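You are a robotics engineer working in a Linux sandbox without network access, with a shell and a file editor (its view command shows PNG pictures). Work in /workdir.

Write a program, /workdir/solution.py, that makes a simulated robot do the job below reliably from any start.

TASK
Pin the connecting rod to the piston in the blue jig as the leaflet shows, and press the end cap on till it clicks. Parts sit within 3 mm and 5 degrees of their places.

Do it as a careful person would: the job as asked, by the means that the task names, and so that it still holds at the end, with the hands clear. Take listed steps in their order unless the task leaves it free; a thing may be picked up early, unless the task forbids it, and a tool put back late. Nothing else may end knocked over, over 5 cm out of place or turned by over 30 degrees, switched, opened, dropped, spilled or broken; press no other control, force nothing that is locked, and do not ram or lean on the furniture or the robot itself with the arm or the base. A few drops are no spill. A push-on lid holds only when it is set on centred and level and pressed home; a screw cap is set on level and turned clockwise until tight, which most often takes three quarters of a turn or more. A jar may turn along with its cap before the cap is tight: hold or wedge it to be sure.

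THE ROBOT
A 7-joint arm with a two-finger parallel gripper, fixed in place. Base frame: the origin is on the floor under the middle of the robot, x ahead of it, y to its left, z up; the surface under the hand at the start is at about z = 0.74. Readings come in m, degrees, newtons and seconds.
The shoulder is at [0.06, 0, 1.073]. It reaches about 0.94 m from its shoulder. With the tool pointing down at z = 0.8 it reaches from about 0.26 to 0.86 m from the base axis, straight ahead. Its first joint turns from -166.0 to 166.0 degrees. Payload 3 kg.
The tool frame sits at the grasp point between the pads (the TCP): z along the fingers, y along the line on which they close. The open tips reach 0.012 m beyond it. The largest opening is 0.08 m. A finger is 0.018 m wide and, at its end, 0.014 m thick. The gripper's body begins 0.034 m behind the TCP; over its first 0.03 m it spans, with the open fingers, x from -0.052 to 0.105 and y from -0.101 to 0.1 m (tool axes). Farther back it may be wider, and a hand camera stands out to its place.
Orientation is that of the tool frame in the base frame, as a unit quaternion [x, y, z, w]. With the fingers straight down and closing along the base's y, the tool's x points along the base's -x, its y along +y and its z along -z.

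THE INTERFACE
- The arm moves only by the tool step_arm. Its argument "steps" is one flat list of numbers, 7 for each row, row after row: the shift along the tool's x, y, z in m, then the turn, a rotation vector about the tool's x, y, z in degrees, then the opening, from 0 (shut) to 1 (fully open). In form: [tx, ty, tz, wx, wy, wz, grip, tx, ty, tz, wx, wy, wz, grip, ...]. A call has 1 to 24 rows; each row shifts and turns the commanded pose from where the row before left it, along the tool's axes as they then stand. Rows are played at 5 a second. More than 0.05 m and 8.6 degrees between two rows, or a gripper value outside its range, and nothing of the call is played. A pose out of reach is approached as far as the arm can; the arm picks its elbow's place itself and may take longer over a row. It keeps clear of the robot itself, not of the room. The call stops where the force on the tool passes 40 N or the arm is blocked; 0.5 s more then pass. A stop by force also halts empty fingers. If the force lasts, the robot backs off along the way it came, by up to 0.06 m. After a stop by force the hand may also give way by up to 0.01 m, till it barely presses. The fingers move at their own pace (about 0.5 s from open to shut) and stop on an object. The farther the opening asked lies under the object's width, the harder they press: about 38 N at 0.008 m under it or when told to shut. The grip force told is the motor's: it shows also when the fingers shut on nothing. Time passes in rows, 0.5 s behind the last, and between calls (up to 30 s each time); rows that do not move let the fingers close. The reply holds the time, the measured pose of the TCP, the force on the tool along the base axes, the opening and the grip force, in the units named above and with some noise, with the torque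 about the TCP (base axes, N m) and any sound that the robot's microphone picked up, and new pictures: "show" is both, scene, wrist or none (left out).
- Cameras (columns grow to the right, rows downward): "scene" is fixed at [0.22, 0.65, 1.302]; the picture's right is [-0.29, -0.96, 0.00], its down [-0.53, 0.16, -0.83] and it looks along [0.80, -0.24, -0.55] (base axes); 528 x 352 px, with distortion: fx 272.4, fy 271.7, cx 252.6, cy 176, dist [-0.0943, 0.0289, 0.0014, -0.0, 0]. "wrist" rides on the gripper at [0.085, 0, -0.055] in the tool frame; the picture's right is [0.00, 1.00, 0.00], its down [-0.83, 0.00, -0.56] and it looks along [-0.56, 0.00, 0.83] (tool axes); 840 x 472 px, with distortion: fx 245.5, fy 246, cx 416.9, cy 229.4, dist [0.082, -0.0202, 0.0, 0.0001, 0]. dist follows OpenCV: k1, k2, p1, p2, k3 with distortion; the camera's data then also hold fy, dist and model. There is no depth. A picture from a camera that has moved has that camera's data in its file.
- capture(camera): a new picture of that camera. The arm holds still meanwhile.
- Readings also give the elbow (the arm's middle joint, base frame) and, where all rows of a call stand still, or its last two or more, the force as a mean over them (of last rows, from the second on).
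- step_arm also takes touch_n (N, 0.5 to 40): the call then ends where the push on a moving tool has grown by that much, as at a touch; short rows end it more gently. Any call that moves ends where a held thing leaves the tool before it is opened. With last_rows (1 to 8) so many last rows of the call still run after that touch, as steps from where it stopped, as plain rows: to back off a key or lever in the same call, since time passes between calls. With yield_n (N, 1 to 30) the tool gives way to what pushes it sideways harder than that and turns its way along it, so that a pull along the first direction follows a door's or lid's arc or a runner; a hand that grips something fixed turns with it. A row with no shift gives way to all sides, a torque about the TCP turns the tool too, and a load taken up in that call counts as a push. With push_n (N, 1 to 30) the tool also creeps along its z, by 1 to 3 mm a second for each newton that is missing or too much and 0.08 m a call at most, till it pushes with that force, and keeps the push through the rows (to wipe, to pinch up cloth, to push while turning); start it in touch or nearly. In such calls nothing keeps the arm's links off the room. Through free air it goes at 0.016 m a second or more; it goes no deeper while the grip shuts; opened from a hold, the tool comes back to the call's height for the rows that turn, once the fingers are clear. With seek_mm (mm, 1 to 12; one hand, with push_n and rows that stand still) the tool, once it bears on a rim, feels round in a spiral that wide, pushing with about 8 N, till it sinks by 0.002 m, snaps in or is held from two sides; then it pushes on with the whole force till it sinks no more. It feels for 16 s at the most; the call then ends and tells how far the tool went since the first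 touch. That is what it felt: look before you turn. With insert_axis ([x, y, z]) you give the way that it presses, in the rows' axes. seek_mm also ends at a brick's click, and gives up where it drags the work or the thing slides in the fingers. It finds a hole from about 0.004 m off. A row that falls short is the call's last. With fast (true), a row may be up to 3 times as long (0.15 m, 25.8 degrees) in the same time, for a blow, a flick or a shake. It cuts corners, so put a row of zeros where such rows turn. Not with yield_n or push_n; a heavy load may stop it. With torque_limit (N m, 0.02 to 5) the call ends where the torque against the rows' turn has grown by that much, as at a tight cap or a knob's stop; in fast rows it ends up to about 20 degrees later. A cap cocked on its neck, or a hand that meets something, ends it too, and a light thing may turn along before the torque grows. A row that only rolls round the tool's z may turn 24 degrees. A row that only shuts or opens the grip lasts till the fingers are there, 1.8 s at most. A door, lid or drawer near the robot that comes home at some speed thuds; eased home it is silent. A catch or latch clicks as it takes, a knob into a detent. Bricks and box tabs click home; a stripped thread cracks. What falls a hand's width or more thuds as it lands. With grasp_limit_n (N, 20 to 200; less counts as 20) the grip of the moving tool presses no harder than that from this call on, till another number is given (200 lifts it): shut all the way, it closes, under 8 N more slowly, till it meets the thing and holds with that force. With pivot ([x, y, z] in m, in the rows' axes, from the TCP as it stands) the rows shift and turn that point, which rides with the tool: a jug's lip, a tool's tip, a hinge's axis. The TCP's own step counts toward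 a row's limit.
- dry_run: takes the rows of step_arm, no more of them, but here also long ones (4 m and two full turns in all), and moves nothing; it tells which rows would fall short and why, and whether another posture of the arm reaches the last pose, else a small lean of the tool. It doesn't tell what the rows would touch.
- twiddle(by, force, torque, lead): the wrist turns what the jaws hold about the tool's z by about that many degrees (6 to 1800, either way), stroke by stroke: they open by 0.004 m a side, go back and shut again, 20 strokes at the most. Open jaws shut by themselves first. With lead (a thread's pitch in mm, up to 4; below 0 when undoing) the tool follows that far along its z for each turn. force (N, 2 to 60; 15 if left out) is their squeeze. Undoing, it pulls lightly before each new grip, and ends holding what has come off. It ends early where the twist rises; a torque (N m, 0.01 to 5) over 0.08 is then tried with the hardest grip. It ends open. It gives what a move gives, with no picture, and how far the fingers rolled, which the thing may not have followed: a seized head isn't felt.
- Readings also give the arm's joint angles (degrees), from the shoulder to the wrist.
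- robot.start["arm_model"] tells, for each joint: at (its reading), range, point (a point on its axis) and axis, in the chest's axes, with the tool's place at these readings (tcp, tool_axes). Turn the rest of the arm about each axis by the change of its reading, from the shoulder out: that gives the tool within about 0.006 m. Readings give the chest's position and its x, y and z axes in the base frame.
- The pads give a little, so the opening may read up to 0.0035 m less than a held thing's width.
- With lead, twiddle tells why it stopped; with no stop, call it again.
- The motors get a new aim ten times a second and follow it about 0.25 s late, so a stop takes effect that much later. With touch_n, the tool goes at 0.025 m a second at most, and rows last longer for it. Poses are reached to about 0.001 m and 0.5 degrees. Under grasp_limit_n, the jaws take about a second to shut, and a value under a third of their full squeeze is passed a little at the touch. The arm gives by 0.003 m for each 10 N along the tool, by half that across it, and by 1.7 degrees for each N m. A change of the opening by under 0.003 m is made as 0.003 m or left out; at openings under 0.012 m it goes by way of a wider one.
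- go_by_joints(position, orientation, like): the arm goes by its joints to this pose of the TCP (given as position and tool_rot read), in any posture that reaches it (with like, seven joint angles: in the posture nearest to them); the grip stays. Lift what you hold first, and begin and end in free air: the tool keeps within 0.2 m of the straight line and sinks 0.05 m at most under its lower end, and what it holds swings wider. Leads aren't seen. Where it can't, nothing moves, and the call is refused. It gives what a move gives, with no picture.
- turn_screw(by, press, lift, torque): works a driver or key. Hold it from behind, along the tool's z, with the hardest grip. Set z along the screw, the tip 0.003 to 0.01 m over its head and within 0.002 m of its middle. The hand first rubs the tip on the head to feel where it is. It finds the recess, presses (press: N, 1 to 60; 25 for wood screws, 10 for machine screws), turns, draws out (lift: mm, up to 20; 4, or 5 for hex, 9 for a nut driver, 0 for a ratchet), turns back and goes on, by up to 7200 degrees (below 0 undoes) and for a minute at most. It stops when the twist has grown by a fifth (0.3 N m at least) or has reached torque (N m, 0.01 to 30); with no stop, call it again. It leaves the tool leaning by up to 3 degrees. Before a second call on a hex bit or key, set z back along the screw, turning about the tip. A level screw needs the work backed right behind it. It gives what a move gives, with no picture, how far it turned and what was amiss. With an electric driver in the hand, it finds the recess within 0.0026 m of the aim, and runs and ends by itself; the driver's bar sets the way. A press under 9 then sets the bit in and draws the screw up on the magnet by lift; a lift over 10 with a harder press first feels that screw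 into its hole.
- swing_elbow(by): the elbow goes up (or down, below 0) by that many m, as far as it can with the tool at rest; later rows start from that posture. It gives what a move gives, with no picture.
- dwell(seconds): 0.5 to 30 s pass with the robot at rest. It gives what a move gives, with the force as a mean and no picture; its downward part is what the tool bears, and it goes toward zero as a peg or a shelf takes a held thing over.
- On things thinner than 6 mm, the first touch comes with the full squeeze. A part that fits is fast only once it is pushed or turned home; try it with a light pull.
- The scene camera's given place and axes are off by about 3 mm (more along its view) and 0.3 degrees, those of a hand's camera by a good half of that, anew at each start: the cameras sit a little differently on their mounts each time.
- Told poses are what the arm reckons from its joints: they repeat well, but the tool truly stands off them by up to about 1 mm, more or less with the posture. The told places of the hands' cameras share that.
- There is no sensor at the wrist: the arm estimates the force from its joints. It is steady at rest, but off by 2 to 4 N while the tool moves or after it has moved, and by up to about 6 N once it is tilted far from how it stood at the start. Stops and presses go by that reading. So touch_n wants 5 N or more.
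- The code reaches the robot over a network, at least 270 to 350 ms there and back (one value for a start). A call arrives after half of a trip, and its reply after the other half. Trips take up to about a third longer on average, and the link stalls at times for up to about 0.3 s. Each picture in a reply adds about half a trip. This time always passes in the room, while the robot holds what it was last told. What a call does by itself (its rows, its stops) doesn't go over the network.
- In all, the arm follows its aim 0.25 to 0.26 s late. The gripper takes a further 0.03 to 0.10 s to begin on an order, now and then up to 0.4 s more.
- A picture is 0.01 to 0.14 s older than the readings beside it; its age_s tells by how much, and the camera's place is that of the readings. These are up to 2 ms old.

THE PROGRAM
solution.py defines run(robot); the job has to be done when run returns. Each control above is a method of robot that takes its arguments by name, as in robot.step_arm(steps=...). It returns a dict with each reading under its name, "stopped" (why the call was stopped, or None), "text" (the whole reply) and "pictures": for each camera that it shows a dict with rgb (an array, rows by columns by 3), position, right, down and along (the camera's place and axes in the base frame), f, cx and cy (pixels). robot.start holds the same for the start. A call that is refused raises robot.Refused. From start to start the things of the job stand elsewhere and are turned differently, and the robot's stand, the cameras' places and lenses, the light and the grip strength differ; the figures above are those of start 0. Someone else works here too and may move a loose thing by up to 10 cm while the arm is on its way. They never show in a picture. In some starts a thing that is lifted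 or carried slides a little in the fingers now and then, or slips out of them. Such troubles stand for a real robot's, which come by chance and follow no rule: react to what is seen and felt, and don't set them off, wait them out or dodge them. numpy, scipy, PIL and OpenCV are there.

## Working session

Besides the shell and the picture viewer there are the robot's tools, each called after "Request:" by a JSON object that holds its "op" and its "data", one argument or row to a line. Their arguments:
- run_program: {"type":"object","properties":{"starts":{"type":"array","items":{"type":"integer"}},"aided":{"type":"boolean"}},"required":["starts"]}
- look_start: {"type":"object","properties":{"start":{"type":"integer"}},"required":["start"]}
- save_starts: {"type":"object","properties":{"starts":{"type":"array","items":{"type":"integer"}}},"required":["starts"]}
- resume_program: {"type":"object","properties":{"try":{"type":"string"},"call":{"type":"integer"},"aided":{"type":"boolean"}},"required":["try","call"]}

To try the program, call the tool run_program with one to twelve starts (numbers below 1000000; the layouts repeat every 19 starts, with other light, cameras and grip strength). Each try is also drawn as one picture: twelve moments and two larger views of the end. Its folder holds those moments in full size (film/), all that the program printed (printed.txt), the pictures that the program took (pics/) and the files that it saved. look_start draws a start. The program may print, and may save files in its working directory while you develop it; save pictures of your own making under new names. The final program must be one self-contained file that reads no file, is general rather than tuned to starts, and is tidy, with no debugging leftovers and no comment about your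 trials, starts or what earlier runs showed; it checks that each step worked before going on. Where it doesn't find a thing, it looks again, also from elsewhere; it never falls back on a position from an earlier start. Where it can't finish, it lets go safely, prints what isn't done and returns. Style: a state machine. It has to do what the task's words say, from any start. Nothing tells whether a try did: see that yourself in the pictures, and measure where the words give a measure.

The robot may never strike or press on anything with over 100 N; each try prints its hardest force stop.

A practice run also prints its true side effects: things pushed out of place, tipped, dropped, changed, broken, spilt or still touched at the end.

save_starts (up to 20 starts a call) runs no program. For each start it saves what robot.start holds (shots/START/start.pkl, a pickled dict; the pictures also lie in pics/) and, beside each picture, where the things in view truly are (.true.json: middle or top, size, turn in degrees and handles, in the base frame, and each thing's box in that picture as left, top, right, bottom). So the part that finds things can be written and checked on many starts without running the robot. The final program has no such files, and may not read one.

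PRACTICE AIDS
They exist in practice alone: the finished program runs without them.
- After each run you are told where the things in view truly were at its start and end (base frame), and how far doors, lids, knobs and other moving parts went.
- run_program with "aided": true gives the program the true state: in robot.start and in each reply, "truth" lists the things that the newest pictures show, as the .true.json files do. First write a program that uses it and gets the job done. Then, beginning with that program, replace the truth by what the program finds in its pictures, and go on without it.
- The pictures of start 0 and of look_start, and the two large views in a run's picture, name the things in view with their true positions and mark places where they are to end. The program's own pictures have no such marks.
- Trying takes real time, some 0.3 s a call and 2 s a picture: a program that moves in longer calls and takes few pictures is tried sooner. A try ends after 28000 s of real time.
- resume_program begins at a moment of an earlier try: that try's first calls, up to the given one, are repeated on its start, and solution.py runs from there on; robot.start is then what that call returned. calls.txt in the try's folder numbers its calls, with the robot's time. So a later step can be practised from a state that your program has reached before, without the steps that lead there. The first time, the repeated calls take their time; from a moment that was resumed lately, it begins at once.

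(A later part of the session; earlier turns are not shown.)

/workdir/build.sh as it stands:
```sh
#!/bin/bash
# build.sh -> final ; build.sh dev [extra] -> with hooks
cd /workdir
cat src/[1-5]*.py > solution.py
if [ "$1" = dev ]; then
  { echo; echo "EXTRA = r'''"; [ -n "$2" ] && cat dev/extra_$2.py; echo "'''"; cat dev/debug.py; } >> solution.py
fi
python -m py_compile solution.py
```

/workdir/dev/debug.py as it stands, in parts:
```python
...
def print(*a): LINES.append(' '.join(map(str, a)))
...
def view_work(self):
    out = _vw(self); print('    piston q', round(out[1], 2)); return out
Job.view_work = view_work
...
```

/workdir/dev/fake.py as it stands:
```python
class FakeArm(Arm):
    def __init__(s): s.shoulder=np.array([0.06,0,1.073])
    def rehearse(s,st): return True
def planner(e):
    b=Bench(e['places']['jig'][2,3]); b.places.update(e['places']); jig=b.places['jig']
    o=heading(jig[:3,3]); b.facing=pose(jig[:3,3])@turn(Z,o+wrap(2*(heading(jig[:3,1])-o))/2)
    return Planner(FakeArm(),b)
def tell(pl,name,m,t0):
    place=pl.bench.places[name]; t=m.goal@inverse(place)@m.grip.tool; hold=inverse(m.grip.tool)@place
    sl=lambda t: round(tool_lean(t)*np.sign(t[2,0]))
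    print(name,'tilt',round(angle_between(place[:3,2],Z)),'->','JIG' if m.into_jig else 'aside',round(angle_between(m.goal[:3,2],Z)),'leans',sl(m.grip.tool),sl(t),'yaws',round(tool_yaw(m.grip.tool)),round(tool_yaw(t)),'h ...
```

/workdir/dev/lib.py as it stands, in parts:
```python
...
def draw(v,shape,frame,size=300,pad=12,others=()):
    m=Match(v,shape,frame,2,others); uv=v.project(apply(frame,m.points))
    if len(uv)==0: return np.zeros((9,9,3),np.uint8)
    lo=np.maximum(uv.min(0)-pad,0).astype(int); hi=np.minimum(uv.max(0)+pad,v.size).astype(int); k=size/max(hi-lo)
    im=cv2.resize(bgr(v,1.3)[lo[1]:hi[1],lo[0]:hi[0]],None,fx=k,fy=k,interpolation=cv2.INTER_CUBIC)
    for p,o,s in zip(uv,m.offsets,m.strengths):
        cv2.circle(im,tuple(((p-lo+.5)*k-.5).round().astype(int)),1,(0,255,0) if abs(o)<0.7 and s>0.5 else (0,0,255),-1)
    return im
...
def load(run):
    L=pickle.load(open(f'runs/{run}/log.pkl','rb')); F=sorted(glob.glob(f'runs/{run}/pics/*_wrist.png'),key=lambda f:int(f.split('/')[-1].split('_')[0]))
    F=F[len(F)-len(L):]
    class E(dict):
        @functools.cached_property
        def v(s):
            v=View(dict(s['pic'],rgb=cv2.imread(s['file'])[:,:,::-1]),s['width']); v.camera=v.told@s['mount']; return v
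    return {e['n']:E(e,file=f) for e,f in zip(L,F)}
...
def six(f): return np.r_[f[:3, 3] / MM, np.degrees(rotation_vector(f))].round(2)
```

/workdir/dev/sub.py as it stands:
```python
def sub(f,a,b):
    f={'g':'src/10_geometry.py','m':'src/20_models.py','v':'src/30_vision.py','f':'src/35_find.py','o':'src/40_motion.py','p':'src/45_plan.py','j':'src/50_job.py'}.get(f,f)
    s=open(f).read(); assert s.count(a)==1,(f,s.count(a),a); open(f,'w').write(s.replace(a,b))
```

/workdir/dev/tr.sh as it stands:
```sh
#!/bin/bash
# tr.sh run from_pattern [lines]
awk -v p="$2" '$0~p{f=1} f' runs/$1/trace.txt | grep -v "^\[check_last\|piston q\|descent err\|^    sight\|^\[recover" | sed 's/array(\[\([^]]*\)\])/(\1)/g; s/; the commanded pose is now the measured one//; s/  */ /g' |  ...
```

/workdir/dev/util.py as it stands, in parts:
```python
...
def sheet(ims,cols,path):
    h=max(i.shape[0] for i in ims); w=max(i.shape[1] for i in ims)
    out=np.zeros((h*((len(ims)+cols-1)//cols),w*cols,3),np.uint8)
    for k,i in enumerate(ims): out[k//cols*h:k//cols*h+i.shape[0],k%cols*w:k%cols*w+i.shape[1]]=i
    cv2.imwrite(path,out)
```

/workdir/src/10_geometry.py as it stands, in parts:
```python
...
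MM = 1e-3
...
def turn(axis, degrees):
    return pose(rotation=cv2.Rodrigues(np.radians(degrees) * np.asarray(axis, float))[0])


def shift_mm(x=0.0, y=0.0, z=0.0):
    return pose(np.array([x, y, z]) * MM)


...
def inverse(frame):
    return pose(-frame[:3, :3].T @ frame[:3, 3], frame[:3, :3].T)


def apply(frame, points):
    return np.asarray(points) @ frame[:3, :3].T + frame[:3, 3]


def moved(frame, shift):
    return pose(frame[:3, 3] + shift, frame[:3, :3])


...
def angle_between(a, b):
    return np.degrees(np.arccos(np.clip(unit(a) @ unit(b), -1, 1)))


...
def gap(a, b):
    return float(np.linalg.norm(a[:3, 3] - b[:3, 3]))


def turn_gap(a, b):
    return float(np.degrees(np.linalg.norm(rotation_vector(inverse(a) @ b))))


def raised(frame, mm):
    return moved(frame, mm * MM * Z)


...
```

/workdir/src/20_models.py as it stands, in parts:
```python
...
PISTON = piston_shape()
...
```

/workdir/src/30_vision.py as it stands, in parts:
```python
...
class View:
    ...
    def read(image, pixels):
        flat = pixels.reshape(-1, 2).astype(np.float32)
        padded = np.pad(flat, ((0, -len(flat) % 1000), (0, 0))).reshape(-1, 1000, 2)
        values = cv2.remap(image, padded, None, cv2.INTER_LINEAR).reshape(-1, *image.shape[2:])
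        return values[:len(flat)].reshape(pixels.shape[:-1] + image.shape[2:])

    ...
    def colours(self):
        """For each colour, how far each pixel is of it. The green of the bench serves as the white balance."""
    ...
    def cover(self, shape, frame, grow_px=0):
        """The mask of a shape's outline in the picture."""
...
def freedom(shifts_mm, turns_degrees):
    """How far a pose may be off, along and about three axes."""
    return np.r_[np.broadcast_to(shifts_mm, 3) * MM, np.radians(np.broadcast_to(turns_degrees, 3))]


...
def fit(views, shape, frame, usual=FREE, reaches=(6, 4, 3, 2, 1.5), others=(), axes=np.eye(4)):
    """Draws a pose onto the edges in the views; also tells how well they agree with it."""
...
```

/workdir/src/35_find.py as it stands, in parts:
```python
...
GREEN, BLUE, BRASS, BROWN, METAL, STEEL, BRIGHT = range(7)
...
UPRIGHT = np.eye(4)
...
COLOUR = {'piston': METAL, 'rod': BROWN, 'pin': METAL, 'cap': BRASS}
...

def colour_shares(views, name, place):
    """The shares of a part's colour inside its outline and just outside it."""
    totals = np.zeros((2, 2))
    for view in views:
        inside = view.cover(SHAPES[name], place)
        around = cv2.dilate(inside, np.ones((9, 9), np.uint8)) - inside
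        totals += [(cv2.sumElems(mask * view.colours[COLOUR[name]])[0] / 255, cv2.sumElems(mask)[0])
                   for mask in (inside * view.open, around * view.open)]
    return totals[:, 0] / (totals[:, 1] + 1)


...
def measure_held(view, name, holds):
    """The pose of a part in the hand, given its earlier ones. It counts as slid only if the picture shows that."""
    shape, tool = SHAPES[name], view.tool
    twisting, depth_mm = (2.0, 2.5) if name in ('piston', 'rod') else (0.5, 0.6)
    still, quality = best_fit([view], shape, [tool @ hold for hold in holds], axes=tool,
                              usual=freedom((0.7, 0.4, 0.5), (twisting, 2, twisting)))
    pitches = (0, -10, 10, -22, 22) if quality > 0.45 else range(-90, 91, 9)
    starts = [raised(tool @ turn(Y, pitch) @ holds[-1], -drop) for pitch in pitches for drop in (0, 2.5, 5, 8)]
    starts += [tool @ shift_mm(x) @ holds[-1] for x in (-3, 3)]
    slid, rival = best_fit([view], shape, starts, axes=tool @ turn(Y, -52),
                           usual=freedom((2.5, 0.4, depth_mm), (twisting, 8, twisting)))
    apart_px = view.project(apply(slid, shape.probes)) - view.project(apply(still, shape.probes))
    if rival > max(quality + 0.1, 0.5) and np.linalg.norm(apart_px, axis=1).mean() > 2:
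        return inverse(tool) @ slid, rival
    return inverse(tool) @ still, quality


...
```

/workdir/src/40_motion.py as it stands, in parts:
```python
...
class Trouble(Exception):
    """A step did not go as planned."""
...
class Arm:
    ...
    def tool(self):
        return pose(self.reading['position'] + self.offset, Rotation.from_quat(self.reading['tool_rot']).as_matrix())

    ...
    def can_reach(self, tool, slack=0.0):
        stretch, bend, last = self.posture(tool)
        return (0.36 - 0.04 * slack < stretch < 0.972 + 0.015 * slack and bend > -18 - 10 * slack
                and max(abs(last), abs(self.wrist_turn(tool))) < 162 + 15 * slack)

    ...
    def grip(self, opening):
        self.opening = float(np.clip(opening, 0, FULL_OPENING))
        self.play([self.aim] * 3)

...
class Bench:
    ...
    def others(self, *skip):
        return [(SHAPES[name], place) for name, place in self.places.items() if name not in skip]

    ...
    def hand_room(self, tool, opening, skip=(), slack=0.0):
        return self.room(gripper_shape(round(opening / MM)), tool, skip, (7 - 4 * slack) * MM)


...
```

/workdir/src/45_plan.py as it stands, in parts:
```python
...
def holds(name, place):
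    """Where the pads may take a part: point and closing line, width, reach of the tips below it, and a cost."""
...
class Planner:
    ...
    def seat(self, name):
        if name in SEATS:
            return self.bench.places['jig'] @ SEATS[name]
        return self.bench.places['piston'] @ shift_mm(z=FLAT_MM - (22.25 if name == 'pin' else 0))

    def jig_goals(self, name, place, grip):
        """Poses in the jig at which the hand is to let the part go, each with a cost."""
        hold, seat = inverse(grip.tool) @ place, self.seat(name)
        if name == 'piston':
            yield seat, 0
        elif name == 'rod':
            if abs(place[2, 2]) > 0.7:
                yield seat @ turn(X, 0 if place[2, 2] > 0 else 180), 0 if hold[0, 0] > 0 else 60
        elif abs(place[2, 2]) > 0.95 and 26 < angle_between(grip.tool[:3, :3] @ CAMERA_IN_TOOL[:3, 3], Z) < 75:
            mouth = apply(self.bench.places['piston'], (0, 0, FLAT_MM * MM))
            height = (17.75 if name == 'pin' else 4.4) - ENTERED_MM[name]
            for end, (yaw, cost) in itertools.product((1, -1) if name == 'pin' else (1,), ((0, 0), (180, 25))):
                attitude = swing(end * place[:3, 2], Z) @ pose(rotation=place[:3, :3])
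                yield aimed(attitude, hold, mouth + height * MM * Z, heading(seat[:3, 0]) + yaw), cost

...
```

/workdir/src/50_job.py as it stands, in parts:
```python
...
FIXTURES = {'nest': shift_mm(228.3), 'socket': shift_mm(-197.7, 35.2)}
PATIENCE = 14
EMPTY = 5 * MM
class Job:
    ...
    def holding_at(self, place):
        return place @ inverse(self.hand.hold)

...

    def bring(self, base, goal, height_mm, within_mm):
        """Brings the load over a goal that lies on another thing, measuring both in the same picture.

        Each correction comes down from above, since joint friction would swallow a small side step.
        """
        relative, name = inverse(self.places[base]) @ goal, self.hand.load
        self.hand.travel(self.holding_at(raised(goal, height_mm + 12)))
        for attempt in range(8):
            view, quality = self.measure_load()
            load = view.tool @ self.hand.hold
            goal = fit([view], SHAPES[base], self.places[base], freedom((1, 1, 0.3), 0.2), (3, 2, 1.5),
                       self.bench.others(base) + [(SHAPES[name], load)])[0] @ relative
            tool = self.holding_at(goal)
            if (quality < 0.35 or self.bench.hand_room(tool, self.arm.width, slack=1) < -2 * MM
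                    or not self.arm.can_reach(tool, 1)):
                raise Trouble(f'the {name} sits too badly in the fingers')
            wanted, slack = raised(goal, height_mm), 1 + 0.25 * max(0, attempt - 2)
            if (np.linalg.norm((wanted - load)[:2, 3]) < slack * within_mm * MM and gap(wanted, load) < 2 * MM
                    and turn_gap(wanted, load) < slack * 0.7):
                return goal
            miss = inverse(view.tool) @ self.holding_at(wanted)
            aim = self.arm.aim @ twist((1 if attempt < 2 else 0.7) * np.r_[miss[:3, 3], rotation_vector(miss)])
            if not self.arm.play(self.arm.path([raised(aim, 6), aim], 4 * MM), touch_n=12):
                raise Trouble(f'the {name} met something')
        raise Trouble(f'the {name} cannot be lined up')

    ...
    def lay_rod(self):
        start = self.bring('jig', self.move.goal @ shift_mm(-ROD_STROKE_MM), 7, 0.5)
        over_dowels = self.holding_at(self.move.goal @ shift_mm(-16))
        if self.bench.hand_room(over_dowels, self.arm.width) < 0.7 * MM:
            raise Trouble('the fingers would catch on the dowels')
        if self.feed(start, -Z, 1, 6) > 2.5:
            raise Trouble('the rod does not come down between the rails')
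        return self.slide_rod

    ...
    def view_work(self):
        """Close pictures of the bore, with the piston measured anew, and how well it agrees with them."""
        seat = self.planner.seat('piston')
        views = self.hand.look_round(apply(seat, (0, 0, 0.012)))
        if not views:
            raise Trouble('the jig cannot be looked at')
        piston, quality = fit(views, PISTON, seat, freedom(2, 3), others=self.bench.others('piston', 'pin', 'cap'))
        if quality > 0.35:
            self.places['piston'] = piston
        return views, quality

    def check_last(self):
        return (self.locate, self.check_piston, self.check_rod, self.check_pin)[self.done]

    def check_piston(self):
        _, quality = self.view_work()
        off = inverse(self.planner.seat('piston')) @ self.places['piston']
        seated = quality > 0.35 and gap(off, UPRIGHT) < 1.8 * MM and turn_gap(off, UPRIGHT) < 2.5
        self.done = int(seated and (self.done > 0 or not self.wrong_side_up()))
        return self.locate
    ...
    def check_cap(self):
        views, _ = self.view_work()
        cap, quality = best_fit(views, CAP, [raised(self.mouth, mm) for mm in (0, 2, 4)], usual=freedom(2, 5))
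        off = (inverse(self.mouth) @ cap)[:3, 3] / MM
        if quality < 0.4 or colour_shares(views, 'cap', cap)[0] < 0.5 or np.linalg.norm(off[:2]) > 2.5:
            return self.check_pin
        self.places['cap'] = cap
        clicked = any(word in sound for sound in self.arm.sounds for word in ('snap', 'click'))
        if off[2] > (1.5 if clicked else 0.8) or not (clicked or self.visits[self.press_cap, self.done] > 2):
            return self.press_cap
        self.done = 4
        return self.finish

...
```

```bash
cd /workdir && cat > dev/x.py <<'EOF'
exec(open('dev/lib.py').read()); exec(open('dev/fake.py').read())
A=load('024_start16'); h0=A[181]['hold']; v=A[183].v; tool=v.tool
res=[]
for pitch in range(-90,91,6):
    for dx in (-6,-3,0,3,6):
        for drop in (0,3,6,9):
            f,q=fit([v],PISTON,raised(tool@shift_mm(dx)@turn(Y,pitch)@h0,-drop),axes=tool@turn(Y,-52),usual=freedom((2.5,0.4,2.5),(2,8,2)))
            res.append((q,pitch,dx,drop,f))
res.sort(key=lambda r:-r[0]); ims=[]
for q,p,dx,d,f in res[:4]:
    print(round(q,2),p,dx,d,six(inverse(tool)@f),apply(f,PISTON.middle),angle_between(f[:3,2],Z)); ims.append(draw(v,PISTON,f,400))
sheet(ims[:3],3,'pics/a.png')
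EOF
python dev/x.py
```

```text
0.49 36 6 6 [  14.74    0.21    5.26    0.97 -145.79   -0.33] [0.585  0.1742 0.7971] 35.85592045171791
0.46 42 6 9 [  15.12    0.33    8.92    0.02 -135.92    0.49] [0.5849 0.1732 0.7928] 45.725585204567196
0.44 30 6 3 [  14.54   -0.02    3.64    0.97 -152.19   -0.22] [0.5852 0.1748 0.7992] 29.463665138551598
0.44 36 6 9 [  11.75    0.14   10.23   -0.86 -145.12    1.26] [0.585  0.1771 0.792 ] 36.518877125774836
```

```bash
cd /workdir && cat > dev/x.py <<'EOF'
exec(open('dev/lib.py').read()); exec(open('dev/fake.py').read())
A=load('024_start16'); h0=A[181]['hold']; v=A[183].v; tool=v.tool
res=[]
for pitch in range(24,49,6):
    for dx in (-15,-12,-9,-6,-3):
        for drop in (3,6,9,12,15):
            f,q=fit([v],PISTON,raised(tool@shift_mm(dx)@turn(Y,pitch)@h0,-drop),axes=tool@turn(Y,-52),usual=freedom((2.5,0.4,2.5),(2,8,2)))
            res.append((q,pitch,dx,drop,f))
res.sort(key=lambda r:-r[0]); ims=[]
for q,p,dx,d,f in res[:4]:
    print(round(q,2),p,dx,d,six(inverse(tool)@f),apply(f,PISTON.middle),angle_between(f[:3,2],Z)); ims.append(draw(v,PISTON,f,400))
print(A[181]['truth']['piston'], A[181]['tool'][:3,3], A[183]['tool'][:3,3])
for n in (185,187,189,191): print(A[n]['truth']['piston'])
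sheet(ims[:3],3,'pics/a.png')
EOF
python dev/x.py
```

```text
0.75 36 -15 15 [  -8.84    0.35   16.41   -2.85 -145.6    -5.39] [0.5849 0.1975 0.7853] 36.253947435198114
0.74 36 -12 15 [  -8.77    0.33   16.38   -2.72 -145.56   -5.38] [0.5849 0.1974 0.7853] 36.2887988939816
0.72 30 -15 12 [  -8.81    0.52   13.92   -1.95 -152.58   -5.9 ] [0.5847 0.1979 0.7883] 29.386485552230553
0.7 30 -12 12 [  -8.74    0.46   13.88   -1.67 -152.57   -5.94] [0.5848 0.1978 0.7883] 29.3973675740227
{'name': 'piston', 'centre': [0.585, 0.185, 0.811], 'size': [0.052, 0.054, 0.054], 'yaw': -90.0, 'tilt': 0, 'foot_top_z': [0.784, 0.838]} [0.5839 0.1851 0.8155] [0.585  0.1852 0.8048]
{'name': 'piston', 'centre': [0.585, 0.193, 0.791], 'size': [0.052, 0.054, 0.054], 'yaw': -91.0, 'tilt': 34, 'foot_top_z': [0.752, 0.831]}
{'name': 'piston', 'centre': [0.584, 0.194, 0.792], 'size': [0.052, 0.054, 0.054], 'yaw': -91.0, 'tilt': 34, 'foot_top_z': [0.752, 0.831]}
{'name': 'piston', 'centre': [0.585, 0.194, 0.792], 'size': [0.052, 0.054, 0.054], 'yaw': -92.0, 'tilt': 34, 'foot_top_z': [0.753, 0.832]}
{'name': 'piston', 'centre': [0.585, 0.194, 0.793], 'size': [0.052, 0.054, 0.054], 'yaw': -92.0, 'tilt': 33, 'foot_top_z': [0.753, 0.832]}
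```

```bash
cd /workdir && cat > dev/x.py <<'EOF'
exec(open('dev/sub.py').read())
s=open('src/35_find.py').read()
a=s.index("    pitches = (0, -10"); b=s.index("    slid, rival = best_fit")
s=s[:a]+'''    slides = [*itertools.product((0,), (0, -10, 10, -22, 22), (0, 2.5, 5, 8)), (-3, 0, 0), (3, 0, 0)]
    if quality < 0.45:
        slides += itertools.product(range(-12, 13, 6), range(-72, 73, 12), (0, 5, 10))
    starts = [raised(tool @ shift_mm(x) @ turn(Y, pitch) @ holds[-1], -drop) for x, pitch, drop in slides]
'''+s[b:]
open('src/35_find.py','w').write(s)
sub('j', '''            if (quality < 0.35 or self.bench.hand_room(tool, self.arm.width, slack=1) < -2 * MM
                    or not self.arm.can_reach(tool, 1)):
                raise Trouble(f'the {name} sits too badly in the fingers')
''', '''            if quality < 0.35 or not self.well_held(self.holding_at(goal)):
                raise Trouble(f'the {name} sits too badly in the fingers')
''')
sub('j', '''            tool = self.holding_at(goal)
''', '')
sub('j', '''    def bring(self, base''', '''    def well_held(self, tool):
        """Whether the load is still near where it was gripped, and the hand can take the pose that it calls for."""
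        return (gap(self.hand.hold, self.first_hold) < 0.012 and turn_gap(self.hand.hold, self.first_hold) < 28
                and self.bench.hand_room(tool, self.arm.width, slack=1) > -2 * MM and self.arm.can_reach(tool, 1))

    def bring(self, base''')
EOF
python dev/x.py; cat > dev/x.py <<'EOF'
exec(open('dev/lib.py').read()); exec(open('dev/fake.py').read())
A=load('024_start16')
for n in (181,183,185):
    e=A[n]; t=time.time(); h,q=measure_held(e.v,'piston',[A[181]['hold']]*2); print(n,q,six(h),apply(e.v.tool@h,PISTON.middle),time.time()-t)
EOF
python dev/x.py; grep -h SLID runs/0{17,18,19,20,21,24}*/trace.txt | cut -c1-120 | sed 's/  */ /g' | head -30; ./build.sh dev d3
```

```text
181 0.6919090518593984 [  5.18   0.32   4.44   0.12 178.35  -0.96] [0.5835 0.1847 0.8112] 0.23204421997070312
183 0.5988208883972469 [  -8.53    0.44   13.03   -1.56 -154.51   -6.07] [0.5848 0.1977 0.7893] 1.7065370082855225
185 0.19850134062223262 [  4.88   0.62   4.33   0.94 178.09  -0.93] [0.5834 0.185  0.8005] 1.7056992053985596
 held #134 q 0.7 at [-12.01 0.13 7.89] SLID [-3.68 0.13 -0.67 0.03 -3.98 -0.14] w 12.9
 held #193 q 0.65 at [11.31 0.79 20.76] SLID [ 4.96 -0.01 0.08 0.02 12.87 -0.02] w 12.8 | vs seat [-3.07 0.74 39.
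 held #197 q 0.55 at [-1.4 1.38 30.33] SLID [-12.72 0.59 9.58 -0.16 -19.92 0.17] w 12.8
 held #225 q 0.61 at [11.84 0.46 21.4 ] SLID [ 5.24 0.27 0.11 -0.08 12.72 0.09] w 12.8 | vs seat [ -3.52 0.48 
 held #229 q 0.36 at [ 6.18 0.25 21.19] SLID [ -5.66 -0.21 -0.21 0.14 -12.91 -0.15] w 12.8
 held #276 q 0.55 at [ 1.98 -0.1 19.91] SLID [-0.76 -0.1 2.48 0.11 8.58 -0.12] w 12.9
 held #281 q 0.53 at [-2.02 -1.17 26.06] SLID [-4.68 -0.42 6.15 0.1 -1.25 -0.12] w 12.9
 held #304 q 0.57 at [ 4.58 0.66 19.37] SLID [ 2.64 0.66 1.28 -0.11 16.68 0.11] w 12.9
 held #311 q 0.56 at [-6.8 0.2 27.01] SLID [-11.82 0.21 7.5 -0.03 -16.51 0.03] w 12.8
 held #346 q 0.59 at [ 4.6 0.32 20.07] SLID [-0.94 0.07 1.24 -0.1 9.26 0.11] w 12.9
 held #72 q 0.52 at [-3.83 0.37 12.25] SLID [ -3.3 0.42 0.9 -1.36 -23.02 0.21] w 39.7
 held #74 q 0.65 at [-2.25 0.22 10.3 ] SLID [ 1.57 -0.14 -1.95 -0.73 -14. 1.05] w 39.7 | vs seat [-39.31 -0
 held #78 q 0.8 at [-4.21 0.15 11.1 ] SLID [-1.95 -0.08 0.8 0.06 -3.82 0.75] w 39.7
 held #121 q 0.47 at [-1.71 0.14 10.87] SLID [ 0.47 0.2 -0.06 1.02 -4.09 0.4 ] w 39.4
 held #183 q 0.73 at [-1.64 -0.05 8.4 ] SLID [-0.49 -0.05 1.26 -0. -3.77 -0.1 ] w 12.8
 held #373 q 0.67 at [-41.63 -0.11 -9.02] SLID [ 1.07 0.3 -9.2 0.4 -17.16 -0.01] w 15.8 | vs seat [-39.75
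 held #193 q 0.67 at [-36.13 0.15 11.57] SLID [-1.85 0.06 0.4 0.87 -2.56 0.16] w 16.1 | vs seat [-40.83 -0.0
 held #101 q 0.79 at [-0.14 -0.2 21.73] SLID [ 0.4 -0.2 3.23 0.13 -0.58 0.01] w 12.9
 held #94 q 0.68 at [-37.33 -0.11 11.08] SLID [-2.85 -0.01 -0.12 -0.09 -1.53 -0.12] w 15.8 | vs seat [-42.98 -0.33
 held #96 q 0.66 at [-39.86 -0.1 11.63] SLID [-2.54 0.02 0.55 -0.15 -0.85 0.05] w 15.6 | vs seat [-41.8 -0.25
 held #166 q 0.57 at [-36.33 -0.02 11.92] SLID [-1.76 0.4 0.38 1.56 -1.27 -0.46] w 16.1 | vs seat [-41.43 -1.1
 held #124 q 0.67 at [-12.24 -0.01 5.25] SLID [ -3.5 -0.02 -4.71 -0.21 -15.97 -0.3 ] w 53.7
 held #69 q 0.71 at [-1.94 0.1 11.09] SLID [-0.75 0.08 -0.19 -0.56 -0.78 3.54] w 39.4
 held #73 q 0.77 at [-2.13 0.2 11.23] SLID [ 0.1 0.05 -0.07 0.76 0.26 -3.78] w 39.4 | vs seat [-38.96 -0.17 
 held #368 q 0.73 at [-38.92 0.28 9.71] SLID [-2.97 0.18 -0.08 0.06 -2.36 -0.29] w 15.7 | vs seat [-41.8 0.2
 held #72 q 0.68 at [-34.74 -0.48 11.26] SLID [ -2.9 -0.31 -10.37 -1.57 -23.5 0.25] w 16.2
 held #152 q 0.84 at [29.06 0.1 9.16] SLID [-0.28 0.06 0.96 0.3 19.96 -0.1 ] w 9.2 | vs seat [-26.46 14.54 4
 held #154 q 0.87 at [29.68 0.17 7.87] SLID [ 0.62 0.07 -1.29 0.25 21.39 0.74] w 9.2
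 held #300 q 0.64 at [-36.26 0.16 12.55] SLID [-1.54 0.08 0.42 1.11 -0.64 -0.19] w 15.9 | vs seat [-40.15 -0.7
 held #166 q 0.71 at [-38.6 -0.25 12.47] SLID [-3.37 0.02 -0.16 0.12 -2.41 -0.09] w 15.8 | vs seat [-41.28 -0.1
```

Request:
{"op": "run_program", "data": {
  "starts": [22,23,24,25,26,27],
  "aided": true
}}

```text
start 22: the program ran to its end; ended at 635 s after 269 calls; force stops 0; side effects: none; picture: runs/025_start22/film.png
truly, at the start (base frame, m): piston middle [0.781, 0.231, 0.765], turned 43.0 degrees; connecting rod middle [0.735, -0.081, 0.748], turned 35.0 degrees; piston pin middle [0.507, 0.232, 0.758], turned -16.0 degrees; end cap middle [0.52, -0.054, 0.745], turned -79.0 degrees
truly, at the end (base frame, m): piston middle [0.636, 0.185, 0.78], turned -90.0 degrees; connecting rod middle [0.635, 0.132, 0.779], turned -90.0 degrees; end cap middle [0.636, 0.18, 0.802], turned -48.0 degrees; leaflet middle [0.947, 0.119, 0.873], turned -94.0 degrees
survey lay_piston recover survey lay_piston recover survey lay_piston lay_rod recover lay_rod slide_rod insert_pin set_cap press_cap
peak MB 374 cpu 274
DROPPED piston 21 of 29 at [54.18 69.64 75.22]
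lay_piston: dropped on purpose
lay_piston: the piston met something
lay_rod: row 1 steps farther than a row can; nothing moved
    held #192 q 0.56 at [-36.55   0.    12.61] SLID [-1.81 -0.02  0.47 -0.56 -0.28  0.05] w 15.8 | vs seat [-40.13  -0.56  18.59  -0.62   0.29   0.22]
Done: the rod is pinned to the piston and the end cap is home.

start 23: the program ran to its end; ended at 471 s after 234 calls; force stops 0; side effects: none; picture: runs/025_start23/film.png
truly, at the start (base frame, m): piston middle [0.432, 0.192, 0.765], turned 61.0 degrees; connecting rod middle [0.436, 0.113, 0.748], turned -8.0 degrees; piston pin middle [0.681, 0.102, 0.758], turned -16.0 degrees; end cap middle [0.674, -0.166, 0.745], turned -61.0 degrees
truly, at the end (base frame, m): piston middle [0.585, 0.084, 0.78], turned -90.0 degrees; connecting rod middle [0.585, 0.032, 0.779], turned -90.0 degrees; end cap middle [0.585, 0.079, 0.802], turned -30.0 degrees; leaflet middle [0.921, 0.023, 0.873], turned -93.0 degrees
survey lay_piston recover lay_piston lay_rod recover lay_rod recover set_aside lay_rod slide_rod insert_pin set_cap press_cap
peak MB 374 cpu 99
DROPPED piston 15 of 27 at [82.65 92.32 90.91]
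lay_piston: dropped on purpose
DROPPED rod 6 of 16 at [ 0.58 97.01 66.22]
lay_rod: dropped on purpose
lay_rod: the fingers would catch on the dowels
Done: the rod is pinned to the piston and the end cap is home.

start 24: the program ran to its end; ended at 1029 s after 499 calls; force stops 0; side effects: none; picture: runs/025_start24/film.png
truly, at the start (base frame, m): piston middle [0.738, 0.239, 0.765], turned -18.0 degrees; connecting rod middle [0.429, 0.115, 0.748], turned 142.0 degrees; piston pin middle [0.476, -0.001, 0.758], turned -50.0 degrees; end cap middle [0.415, -0.08, 0.745], turned 172.0 degrees
truly, at the end (base frame, m): piston middle [0.585, 0.185, 0.78], turned -90.0 degrees; connecting rod middle [0.585, 0.132, 0.779], turned -90.0 degrees; end cap middle [0.585, 0.18, 0.802], turned -157.0 degrees; leaflet middle [0.884, 0.222, 0.873], turned -87.0 degrees
survey lay_piston recover survey recover set_aside recover set_aside set_aside lay_piston recover lay_piston recover lay_piston lay_rod recover lay_rod slide_rod insert_pin recover survey insert_pin recover set_aside set_aside insert_pin set_cap press_cap
peak MB 374 cpu 250
DROPPED piston 13 of 20 at [58.15 52.72 75.85]
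lay_piston: dropped on purpose
lift: a move was cut short (stopped in row 4: the held thing left the tool; the commanded pose is now the measured one)
set_aside: a move was cut short (stopped in row 9: the held thing left the tool; the commanded pose is now the measured one)
    held #155 q 0.67 at [-12.17   0.01   6.27] SLID [ -4.1    0.03  -4.2    0.14 -15.06   0.19] w 53.6
lay_piston: a move was cut short (stopped in row 5: the held thing left the tool; the commanded pose is now the measured one)
lay_piston: a move was cut short (stopped in row 18: the held thing left the tool; the commanded pose is now the measured one)
DROPPED rod 27 of 37 at [-40.51  81.21  69.02]
lay_rod: dropped on purpose
insert_pin: a move was cut short (stopped in row 7: the held thing left the tool; the commanded pose is now the measured one)
insert_pin: a move was cut short (stopped in row 12: the held thing left the tool; the commanded pose is now the measured one)
    held #394 q 0.71 at [-4.88 -0.22 18.84] SLID [-2.75 -0.22  7.94  0.   -7.41  0.  ] w 13.0
Done: the rod is pinned to the piston and the end cap is home.

start 25: the program ran to its end; ended at 576 s after 280 calls; force stops 0; side effects: none; picture: runs/025_start25/film.png
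truly, at the start (base frame, m): piston middle [0.709, 0.147, 0.765], turned 4.0 degrees; connecting rod middle [0.388, -0.091, 0.748], turned -172.0 degrees; piston pin middle [0.679, 0.074, 0.758], turned -14.0 degrees; end cap middle [0.722, 0.018, 0.745], turned 133.0 degrees
truly, at the end (base frame, m): piston middle [0.586, 0.135, 0.78], turned -90.0 degrees; connecting rod middle [0.585, 0.082, 0.779], turned -90.0 degrees; end cap middle [0.586, 0.13, 0.803], turned -137.0 degrees; leaflet middle [0.899, 0.124, 0.873], turned -98.0 degrees
survey lay_piston recover survey set_aside set_aside lay_piston lay_rod recover lay_rod slide_rod insert_pin set_cap press_cap
peak MB 374 cpu 146
DROPPED piston 15 of 21 at [51.8  69.93 76.31]
lay_piston: dropped on purpose
    held #112 q 0.71 at [-12.13   0.01   4.79] SLID [ -3.32   0.01  -5.13  -0.03 -16.16  -0.04] w 53.6
DROPPED rod 13 of 43 at [-126.9   153.27   62.29]
lay_rod: dropped on purpose
Done: the rod is pinned to the piston and the end cap is home.

start 26: the program ran to its end; ended at 458 s after 219 calls; force stops 0; side effects: none; picture: runs/025_start26/film.png
truly, at the start (base frame, m): piston middle [0.797, 0.158, 0.765], turned -96.0 degrees; connecting rod middle [0.71, -0.133, 0.748], turned -46.0 degrees; piston pin middle [0.747, 0.015, 0.758], turned 22.0 degrees; end cap middle [0.454, 0.156, 0.745], turned 171.0 degrees
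truly, at the end (base frame, m): piston middle [0.635, 0.235, 0.78], turned -90.0 degrees; connecting rod middle [0.635, 0.182, 0.779], turned -90.0 degrees; end cap middle [0.636, 0.23, 0.803], turned 172.0 degrees; leaflet middle [0.962, 0.207, 0.873], turned -89.0 degrees
survey lay_piston recover lay_piston lay_rod recover set_aside lay_rod slide_rod insert_pin set_cap press_cap
peak MB 374 cpu 116
DROPPED piston 7 of 9 at [52.49  0.1  94.37]
lay_piston: dropped on purpose
DROPPED rod 18 of 23 at [-44.26  51.33  71.27]
lay_rod: dropped on purpose
    held #115 q 0.36 at [34.91  0.32 10.71] SLID [ 0.17 -0.1  -0.12 -3.83  1.3  -0.81] w 16.3
    held #117 q 0.45 at [34.85  0.44 10.75] SLID [-0.06  0.12  0.04 -5.43  0.61 -0.72] w 16.3
Done: the rod is pinned to the piston and the end cap is home.

start 27: the program ran to its end; ended at 600 s after 282 calls; force stops 0; side effects: none; picture: runs/025_start27/film.png
truly, at the start (base frame, m): piston middle [0.781, 0.096, 0.765], turned 49.0 degrees; connecting rod middle [0.854, -0.042, 0.748], turned -42.0 degrees; piston pin middle [0.768, 0.205, 0.758], turned -89.0 degrees; end cap middle [0.755, 0.129, 0.745], turned 155.0 degrees
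truly, at the end (base frame, m): piston middle [0.685, 0.185, 0.78], turned -90.0 degrees; connecting rod middle [0.685, 0.132, 0.779], turned -90.0 degrees; end cap middle [0.685, 0.18, 0.802], turned -120.0 degrees; leaflet middle [1.031, 0.128, 0.873], turned -92.0 degrees
survey lay_piston recover set_aside lay_piston recover lay_rod recover lay_rod recover lay_rod slide_rod insert_pin set_cap press_cap
peak MB 375 cpu 140
DROPPED piston 7 of 25 at [ -8.42 -69.01  99.85]
lay_piston: dropped on purpose
lift: a move was cut short (stopped in row 3: the held thing left the tool; the commanded pose is now the measured one)
DROPPED rod 4 of 11 at [-119.01  -96.33   67.01]
lay_rod: dropped on purpose
lay_rod: a move was cut short (stopped in row 4: the held thing left the tool; the commanded pose is now the measured one)
    held #196 q 0.72 at [-38.82  -0.05  11.86] SLID [-3.38 -0.03  0.16 -0.34 -2.4  -0.02] w 15.8 | vs seat [-42.89   0.15  18.89  -0.53   2.26   0.38]
Done: the rod is pinned to the piston and the end cap is home.
```

```bash
cd /workdir && dev/tr.sh 025_start22 'DROPPED piston' 105 | grep -v "^ route\|^.find_circ\|^ cpu\|^ pin \|^ cap " | cut -c1-165
```

```text
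DROPPED piston 21 of 29 at [54.18 69.64 75.22]
lay_piston: dropped on purpose
[locate:piston] #45 t=118.5
 recognise_again [(0.14, 0.06, 0.01), (0.18, 0.07, 0.02), (0.2 , 0.07, 0.05), (0.19, 0.18, 0.08), (0.18, 0.14, 0.05)]
 leads []
[locate:piston] #49 t=123.9
[survey:piston] #49 t=123.9
[find_parts:piston] #69 t=176.2
 leads [(383., 118., 767.), (268., -18., 775.)]
 leads [(767., -58., 748.)]
 leads [(519., -54., 744.)]
 leads [(507., 232., 758.), (315., 180., 747.)]
 piston [381.64 123.25 767.35] tilt 157.6 yaw 107 err [-0.36 0.25 0.35] 23
 rod [734.45 -80.78 747.9 ] tilt 0.2 yaw -145 err [-0.55 0.22 -0.1 ] 0
[locate:piston] #69 t=176.2
 recognise_again [(0.69, 1.24, 0.9 ), (0.69, 1.24, 0.9 )]
 piston [381.21 123.63 766.63] tilt 157.4 yaw 106 err [-0.79 0.63 -0.37] 23
 circlip_sign -0.68
 piston [381.21 123.63 766.63] tilt 22.6 yaw 106 err [-0.79 0.63 -0.37] 23
[choose_grip:piston] #75 t=217.9
 move JIG open 74 w 52 pick yaw/lean 16 4 goal [644.01 185.2 802.5 ] 0 26
[pick:piston] #76 t=217.9
[lift:piston] #83 t=231.4
 held #85 q 0.7 at [-1.5 -4.75 23.63] change [-0.08 0.26 -0.06 0.12 -0.19 0.03] w 51.9
[lay_piston:piston] #85 t=233.3
 held #87 q 0.68 at [-1.44 -4.68 23.74] change [ 0.06 0.07 0.11 -0.29 0.3 -0.03] w 51.9 | vs seat [ 0.69 0.7 31.53 0.16 -0.13 0.04]
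 held #89 q 0.72 at [-1.47 -4.66 23.76] change [-0.03 0.03 0.02 -0.05 -0.03 -0.12] w 51.9 | vs seat [ 0.54 -0.63 20.31 0.11 -0.24 0.13]
 #90 t=242.9 {'touch_n': 12} STOP stopped in row 5: the held thing left the tool [0.6446, 0.1847, 0.8238] [-0.7, 0.7, 0.7] 0.0 
lay_piston: the piston met something
[locate:piston] #93 t=248.5
 recognise_again [(0.32, 0.1 , 0. ), (0.32, 0.2 , 0. ), (0.34, 0.35, 0. ), (0.29, 0.57, 0.29), (0.37, 0.43, 0. )]
 leads []
[locate:piston] #97 t=253.0
[survey:piston] #97 t=253.0
[find_parts:piston] #117 t=304.9
 leads [(635., 180., 780.), (283., 209., 781.), (268., -37., 777.)]
 leads [(767., -58., 749.)]
 leads [(519., -55., 744.)]
 leads [(507., 232., 758.)]
 piston [634.9 185.28 780.14] tilt 179.2 yaw 90 err [-0.1 0.28 0.14] 0
 rod [734.31 -80.64 748.59] tilt 0.2 yaw -145 err [-0.69 0.36 0.59] 0
[locate:piston] #117 t=304.9
 recognise_again [(0.63, 0.89, 0.63), (0.34, 0.25, 0. ), (0.34, 0.36, 0. ), (0.63, 0.88, 0.63), (0.34, 0.56, 0.34)]
 piston [634.67 185.41 780.4 ] tilt 178.9 yaw 90 err [-0.33 0.41 0.4 ] 0
 circlip_sign -0.73
 piston [634.67 185.41 780.4 ] tilt 1.1 yaw 90 err [-0.33 0.41 0.4 ] 0
[choose_grip:piston] #123 t=355.8
 move JIG open 76 w 54 pick yaw/lean 90 1 goal [634.51 185.24 782.97] 90 1
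[pick:piston] #125 t=355.8
[lift:piston] #132 t=370.1
 held #134 q 0.63 at [5.27 0.2 2.81] change [-0.04 0.16 0.05 -0.37 0.24 -0.32] w 53.4 | vs seat [ 0.42 0.07 34.83 0.52 -0.09 0.36]
[lay_piston:piston] #134 t=371.9
 held #136 q 0.63 at [5.16 0.24 2.8 ] change [-0.11 0.04 -0.01 -0.09 -0.15 0.18] w 53.4 | vs seat [ 0.49 -0.13 31.67 0.16 -0.4 0.18]
 held #138 q 0.66 at [5.37 0.17 2.77] change [ 0.21 -0.07 -0.04 0.21 0.16 -0.16] w 53.4 | vs seat [-0.75 0.12 20.29 -0.25 0.28 0.32]
 #139 t=381.0 {'touch_n': 7} STOP stopped in row 11: touch [0.6358, 0.1851, 0.7834] [-0.2, 0.5, 0.9] 0.0534 
 short 0.33
[check_piston:piston] #142 t=386.6
 circlip_sign -0.7
 off seat [-0.03 -0.75 0.1 -0.32 -0.52 0.39] -> locate
[locate:rod] #148 t=394.5
 recognise_again [(0.8 , 1.2 , 0.88), (0.8 , 1.2 , 0.88), (0.32, 0.54, 0.34)]
 rod [734.53 -80.67 747.61] tilt 0.7 yaw -145 err [-0.47 0.33 -0.39] 0
[choose_grip:rod] #152 t=401.6
 move JIG open 38 w 16 pick yaw/lean 35 0 goal [634.31 127.5 792.17] -90 1
[pick:rod] #153 t=401.6
[lift:rod] #160 t=419.6
 held #162 q 0.71 at [-35.29 -0.17 11.84] change [ 0.06 0.09 -0.16 -0.01 -0.06 0.09] w 16.0
[lay_rod:rod] #162 t=421.5
 #163 t=424.9 {} STOP stopped in row 6: the held thing left the tool [0.6152, -0.0796, 0.7958] [0.6, 1.1, -1.6] 0.0 
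lay_rod: row 1 steps farther than a row can; nothing moved
[check_piston:rod] #167 t=430.7
 off seat [-0.08 -0.67 0.35 -0.31 -0.52 0.41] -> locate
[locate:rod] #171 t=435.3
 recognise_again [(0.11, 0.09, 0.01), (0.27, 0.31, 0.09), ( 0.17, -0.15, 0. ), (0.38, 0.3 , 0. ), ( 0.27, -0.15, 0. )]
 leads [(696., -64., 748.)]
 rod [665.38 -89.53 747.66] tilt 0.3 yaw -139 err [-0.62 0.47 -0.34] 0
[locate:rod] #175 t=441.3
 recognise_again [(0.77, 1.17, 0.85), (0.77, 1.17, 0.85), (0.32, 0.62, 0.33)]
 rod [665.41 -89.41 747.5 ] tilt 0.6 yaw -139 err [-0.59 0.59 -0.5 ] 0
[choose_grip:rod] #179 t=464.5
 move JIG open 38 w 16 pick yaw/lean 41 0 goal [634.32 127.48 792.17] -90 1
[pick:rod] #180 t=464.5
[lift:rod] #187 t=481.5
 held #189 q 0.72 at [-34.74 0.02 12.14] change [-0.15 0.06 -0.38 0.27 -0.37 0.02] w 16.1
[lay_rod:rod] #189 t=483.4
 held #192 q 0.56 at [-36.55 0. 12.61] SLID [-1.81 -0.02 0.47 -0.56 -0.28 0.05] w 15.8 | vs seat [-40.13 -0.56 18.59 -0.62 0.29 0.22]
 held #194 q 0.6 at [-37.06 -0.16 12.75] change [-0.51 -0.17 0.14 -0.62 -0.49 0.2 ] w 15.8 | vs seat [-40.36 -0.03 6.68 -0.61 0.47 -0.49]
 held #196 q 0.61 at [-37.01 -0.2 12.71] change [ 0.05 -0.03 -0.04 0.04 -0.01 0.03] w 15.8 | vs seat [-38.88 0.66 6.93 0.11 0.19 -0.06]
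 held #198 q 0.62 at [-37.03 -0.25 12.71] change [-0.02 -0.05 0. 0.03 -0.02 0.03] w 15.8 | vs seat [-39.47 -0.52 6.68 0.14 0.19 -0.08]
```

```bash
cd /workdir && dev/tr.sh 025_start23 'DROPPED rod' 22 | cut -c1-165
```

```text
DROPPED rod 6 of 16 at [ 0.58 97.01 66.22]
lay_rod: dropped on purpose
[check_piston:rod] #96 t=218.1
 off seat [-0.5 -0.43 0.19 -0.01 -0.41 0.34] -> locate
[locate:rod] #100 t=223.2
 recognise_again [(0.26, 0.42, 0.23), (0.55, 0.53, 0.29), (0.39, 0.34, 0.05)]
 leads [(504., 13., 747.)]
 cpu 19.3
 rod [480.41 45.25 747. ] tilt 0.4 yaw 126 err [ 0.41 -0.75 -1. ] 0
[choose_grip:rod] #104 t=228.3
 move JIG open 62 w 40 pick yaw/lean -9 4 goal [585.21 -7.95 789.75] -45 5
[pick:rod] #105 t=228.3
[lift:rod] #112 t=259.4
 held #114 q 0.58 at [ 0.89 0.41 10.85] change [ 0.3 0.23 0.05 -0.2 -0.57 -0.66] w 39.2
[lay_rod:rod] #114 t=261.2
 route [[-80.0, -18.0, 52.0, -9], [-68.0, -79.0, 68.0, -46], [2.0, -79.0, 68.0, -46]]
 held #116 q 0.61 at [ 1.47 0.56 10.49] change [ 0.58 0.14 -0.35 0.68 0.27 0. ] w 39.2 | vs seat [-38.42 0.2 19.24 0.49 0.37 0.34]
 held #118 q 0.61 at [ 1.59 0.49 10.41] change [ 0.12 -0.06 -0.08 0.4 0.19 0.18] w 39.2 | vs seat [-38.92 0.6 7.72 0.61 0.04 -0.45]
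 held #120 q 0.62 at [ 1.62 0.46 10.4 ] change [ 0.03 -0.03 -0.02 0.06 -0.07 0.09] w 39.2 | vs seat [-39.2 -0.51 7.16 0.2 0.04 -0.05]
lay_rod: the fingers would catch on the dowels
[set_aside:rod] #121 t=273.1
 route [[3.0, -80.0, 91.0, -46], [-47.0, -80.0, 91.0, -46], [-177.0, 159.0, 49.0, 114], [-177.0, 159.0, 42.0, 114]]
```

```bash
cd /workdir && cat > dev/x.py <<'EOF'
exec(open('dev/lib.py').read()); exec(open('dev/fake.py').read())
import re
res={True:[],False:[]}
for t in sorted(glob.glob('runs/0[12]*/log.pkl')):
    if int(t[5:8])<18: continue
    run=t[5:-8]
    try: L=load(run)
    except Exception as e: continue
    ns=list(L)
    for a,b in zip(ns,ns[1:]):
        e=L[b]
        if 'nest' not in e['places'] or 'piston' not in e['truth'] or b!=a+2 or L[a]['state']!=e['state']: continue
        if not e['state'].startswith(('check_','locate:piston')): continue
        pl=planner(e); seat=pl.seat('piston')
        if max(np.linalg.norm(np.array(L[k]['pic']['position'])-seat[:3,3]) for k in (a,b))>0.19: continue
        true=np.linalg.norm(apply(seat,PISTON.middle)-e['truth']['piston']['centre'])<0.003 and min(e['truth']['piston']['tilt'],180-e['truth']['piston']['tilt'])<3
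        if true and len(res[True])>0 and res[True][-1][2]==run and res[True][-1][4]==e['state']: continue
        views=[L[a].v,e.v]
        f,q=fit(views,PISTON,seat,freedom(2,3),others=pl.bench.others('piston','pin','cap'))
        off=inverse(seat)@f
        res[bool(true)].append((round(q,2),gap(off,UPRIGHT)<1.8*MM and turn_gap(off,UPRIGHT)<2.5,run,b,e['state']))
        del L[a].__dict__['v'], e.__dict__['v']
print(len(res[True]),len(res[False]))
for r in sorted(res[True])[:8]: print('T',r)
print([r for r in res[True] if not r[1]])
for r in sorted(res[False])[::-1][:10]: print('F',r)
EOF
time python dev/x.py
```

```text
179 35
T (np.float64(0.39), False, '020_start5', 221, 'locate:piston')
T (np.float64(0.43), False, '020_start5', 217, 'check_piston:rod')
T (np.float64(0.52), True, '024_start12', 127, 'check_piston:rod')
T (np.float64(0.53), True, '024_start1', 285, 'check_cap:cap')
T (np.float64(0.54), True, '024_start0', 344, 'check_cap:cap')
T (np.float64(0.54), True, '024_start12', 240, 'check_pin:pin')
T (np.float64(0.55), True, '019_start13', 235, 'check_pin:cap')
T (np.float64(0.55), True, '024_start10', 148, 'check_piston:rod')
[(np.float64(0.43), False, '020_start5', 217, 'check_piston:rod'), (np.float64(0.39), False, '020_start5', 221, 'locate:piston')]
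F (np.float64(0.52), False, '025_start26', 26, 'locate:piston')
F (np.float64(0.51), True, '025_start27', 26, 'locate:piston')
F (np.float64(0.41), True, '019_start7', 26, 'locate:piston')
F (np.float64(0.38), True, '025_start27', 50, 'locate:piston')
F (np.float64(0.35), True, '024_start16', 44, 'locate:piston')
F (np.float64(0.35), True, '024_start16', 26, 'locate:piston')
F (np.float64(0.34), False, '025_start23', 48, 'locate:piston')
F (np.float64(0.33), True, '025_start24', 26, 'locate:piston')
F (np.float64(0.33), True, '018_start7', 26, 'locate:piston')
F (np.float64(0.32), True, '024_start1', 28, 'locate:piston')
real	0m16.124s
user	0m14.934s
sys	0m0.684s
```

```bash
cd /workdir && python - <<'EOF'
s=open('dev/x.py').read()
s=s.replace("res[bool(true)].append((round(q,2),","ins=[v.cover(PISTON,f)*v.open for v in views]; st=sum((i*v.colours[STEEL]).sum()/255 for i,v in zip(ins,views))/(sum(i.sum() for i in ins)+1); cs=colour_shares(views,'piston',f)\n        res[bool(true)].append((float(round(st,2)),float(round(q,2)),cs.round(2).tolist(),")
s=s.replace("print([r for r in res[True] if not r[1]])\n","").replace("[:8]","[:14]")
open('dev/x.py','w').write(s)
EOF
time python dev/x.py
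```

```text
315 35
T (0.7400000095367432, 0.63, [0.87, 0.54], True, '025_start27', 271, 'check_cap:cap')
T (0.75, 0.66, [0.87, 0.54], True, '025_start27', 281, 'check_cap:cap')
T (0.7699999809265137, 0.58, [0.86, 0.55], True, '025_start25', 270, 'check_cap:cap')
T (0.7699999809265137, 0.58, [0.87, 0.56], True, '019_start14', 335, 'check_cap:cap')
T (0.7699999809265137, 0.58, [0.89, 0.58], True, '019_start2', 141, 'check_cap:cap')
T (0.7699999809265137, 0.61, [0.86, 0.54], True, '025_start25', 279, 'check_cap:cap')
T (0.7699999809265137, 0.61, [0.88, 0.56], True, '019_start14', 344, 'check_cap:cap')
T (0.7699999809265137, 0.64, [0.88, 0.54], True, '018_start6', 224, 'check_cap:cap')
T (0.7699999809265137, 0.64, [0.89, 0.56], True, '020_start18', 268, 'check_cap:cap')
T (0.7699999809265137, 0.67, [0.88, 0.55], True, '020_start18', 277, 'check_cap:cap')
T (0.7799999713897705, 0.56, [0.88, 0.58], True, '021_start8', 273, 'check_cap:cap')
T (0.7799999713897705, 0.58, [0.88, 0.58], True, '021_start8', 264, 'check_cap:cap')
T (0.7799999713897705, 0.61, [0.89, 0.57], True, '019_start2', 151, 'check_cap:cap')
T (0.7799999713897705, 0.63, [0.88, 0.54], True, '018_start7', 214, 'check_cap:cap')
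F (0.7400000095367432, 0.22, [0.96, 0.92], True, '025_start26', 47, 'locate:piston')
F (0.699999988079071, 0.26, [0.97, 0.9], True, '024_start16', 204, 'locate:piston')
F (0.6899999976158142, 0.27, [0.97, 0.9], True, '024_start16', 200, 'check_piston:piston')
F (0.18000000715255737, 0.33, [0.58, 0.91], True, '025_start24', 26, 'locate:piston')
F (0.09000000357627869, 0.35, [0.66, 0.67], True, '024_start16', 44, 'locate:piston')
F (0.09000000357627869, 0.35, [0.65, 0.66], True, '024_start16', 26, 'locate:piston')
F (0.09000000357627869, 0.28, [0.66, 0.67], True, '019_start16', 26, 'locate:piston')
F (0.07999999821186066, 0.31, [0.64, 0.53], True, '024_start12', 26, 'locate:piston')
F (0.07000000029802322, 0.32, [0.61, 0.53], True, '024_start1', 28, 'locate:piston')
F (0.05999999865889549, 0.3, [0.66, 0.72], True, '019_start13', 26, 'locate:piston')
real	0m36.753s
user	0m36.169s
sys	0m0.376s
```

```bash
cd /workdir && cat > dev/x.py <<'EOF'
exec(open('dev/sub.py').read())
sub('f', '''def colour_shares(views, name, place):
    """The shares of a part's colour inside its outline and just outside it."""''', '''def colour_shares(views, name, place, colour):
    """The shares of a colour inside a part's outline and just outside it."""''')
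sub('f', '''cv2.sumElems(mask * view.colours[COLOUR[name]])[0]''', '''cv2.sumElems(mask * view.colours[colour])[0]''')
sub('f', '''colour_shares(views, name, place)
''', '''colour_shares(views, name, place, COLOUR[name])
''')
sub('j', '''colour_shares(views, 'cap', cap)[0]''', '''colour_shares(views, 'cap', cap, BRASS)[0]''')
sub('j', '''        """Close pictures of the bore, with the piston measured anew, and how well it agrees with them."""''',
 '''        """Close pictures of the cradle, and whether they show the piston in it; if so, it is measured anew."""''')
sub('j', '''        if quality > 0.35:
            self.places['piston'] = piston
        return views, quality

    def check_last(self):
        return (self.locate, self.check_piston, self.check_rod, self.check_pin)[self.done]

    def check_piston(self):
        _, quality = self.view_work()
        off = inverse(self.planner.seat('piston')) @ self.places['piston']
        seated = quality > 0.35 and gap(off, UPRIGHT) < 1.8 * MM and turn_gap(off, UPRIGHT) < 2.5
''', '''        seen = quality > 0.35 and colour_shares(views, 'piston', piston, STEEL)[0] > 0.35
        if seen:
            self.places['piston'] = piston
        return views, seen

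    def check_last(self):
        return (self.check_piston, self.check_piston, self.check_rod, self.check_pin)[self.done]

    def check_piston(self):
        _, seen = self.view_work()
        seat = self.planner.seat('piston')
        seated = seen and gap(seat, self.places['piston']) < 1.8 * MM and turn_gap(seat, self.places['piston']) < 2.5
''')
sub('j', "PATIENCE = 14", "PATIENCE = 24")
sub('j', "f'the {name} met something')", "f'the {name} met something or slipped out')")
sub('p', '''            if abs(place[2, 2]) > 0.7:
                yield seat @ turn(X, 0 if place[2, 2] > 0 else 180), 0 if hold[0, 0] > 0 else 60
''', '''            goal = seat @ turn(X, 0 if place[2, 2] > 0 else 180)
            if abs(place[2, 2]) > 0.7 and self.clears_dowels(goal @ inverse(hold), grip.width):
                yield goal, 0 if hold[0, 0] > 0 else 60
''')
sub('p', '''    def jig_goals(self''', '''    def clears_dowels(self, tool, width):
        """Whether the fingers pass the dowels while they slide the rod up to this pose of theirs."""
        before = moved(tool, -16 * MM * self.bench.places['jig'][:3, 0])
        return self.bench.hand_room(before, width, ('rod',)) > 0.7 * MM

    def jig_goals(self''')
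sub('j', '''        over_dowels = self.holding_at(self.move.goal @ shift_mm(-16))
        if self.bench.hand_room(over_dowels, self.arm.width) < 0.7 * MM:
''', '''        if not self.planner.clears_dowels(self.holding_at(self.move.goal), self.arm.width):
''')
sub('dev/debug.py', "print('    piston q', round(out[1], 2))", "print('    piston q', out[1])")
EOF
python dev/x.py; ./build.sh dev
```

```text
(no output)
```

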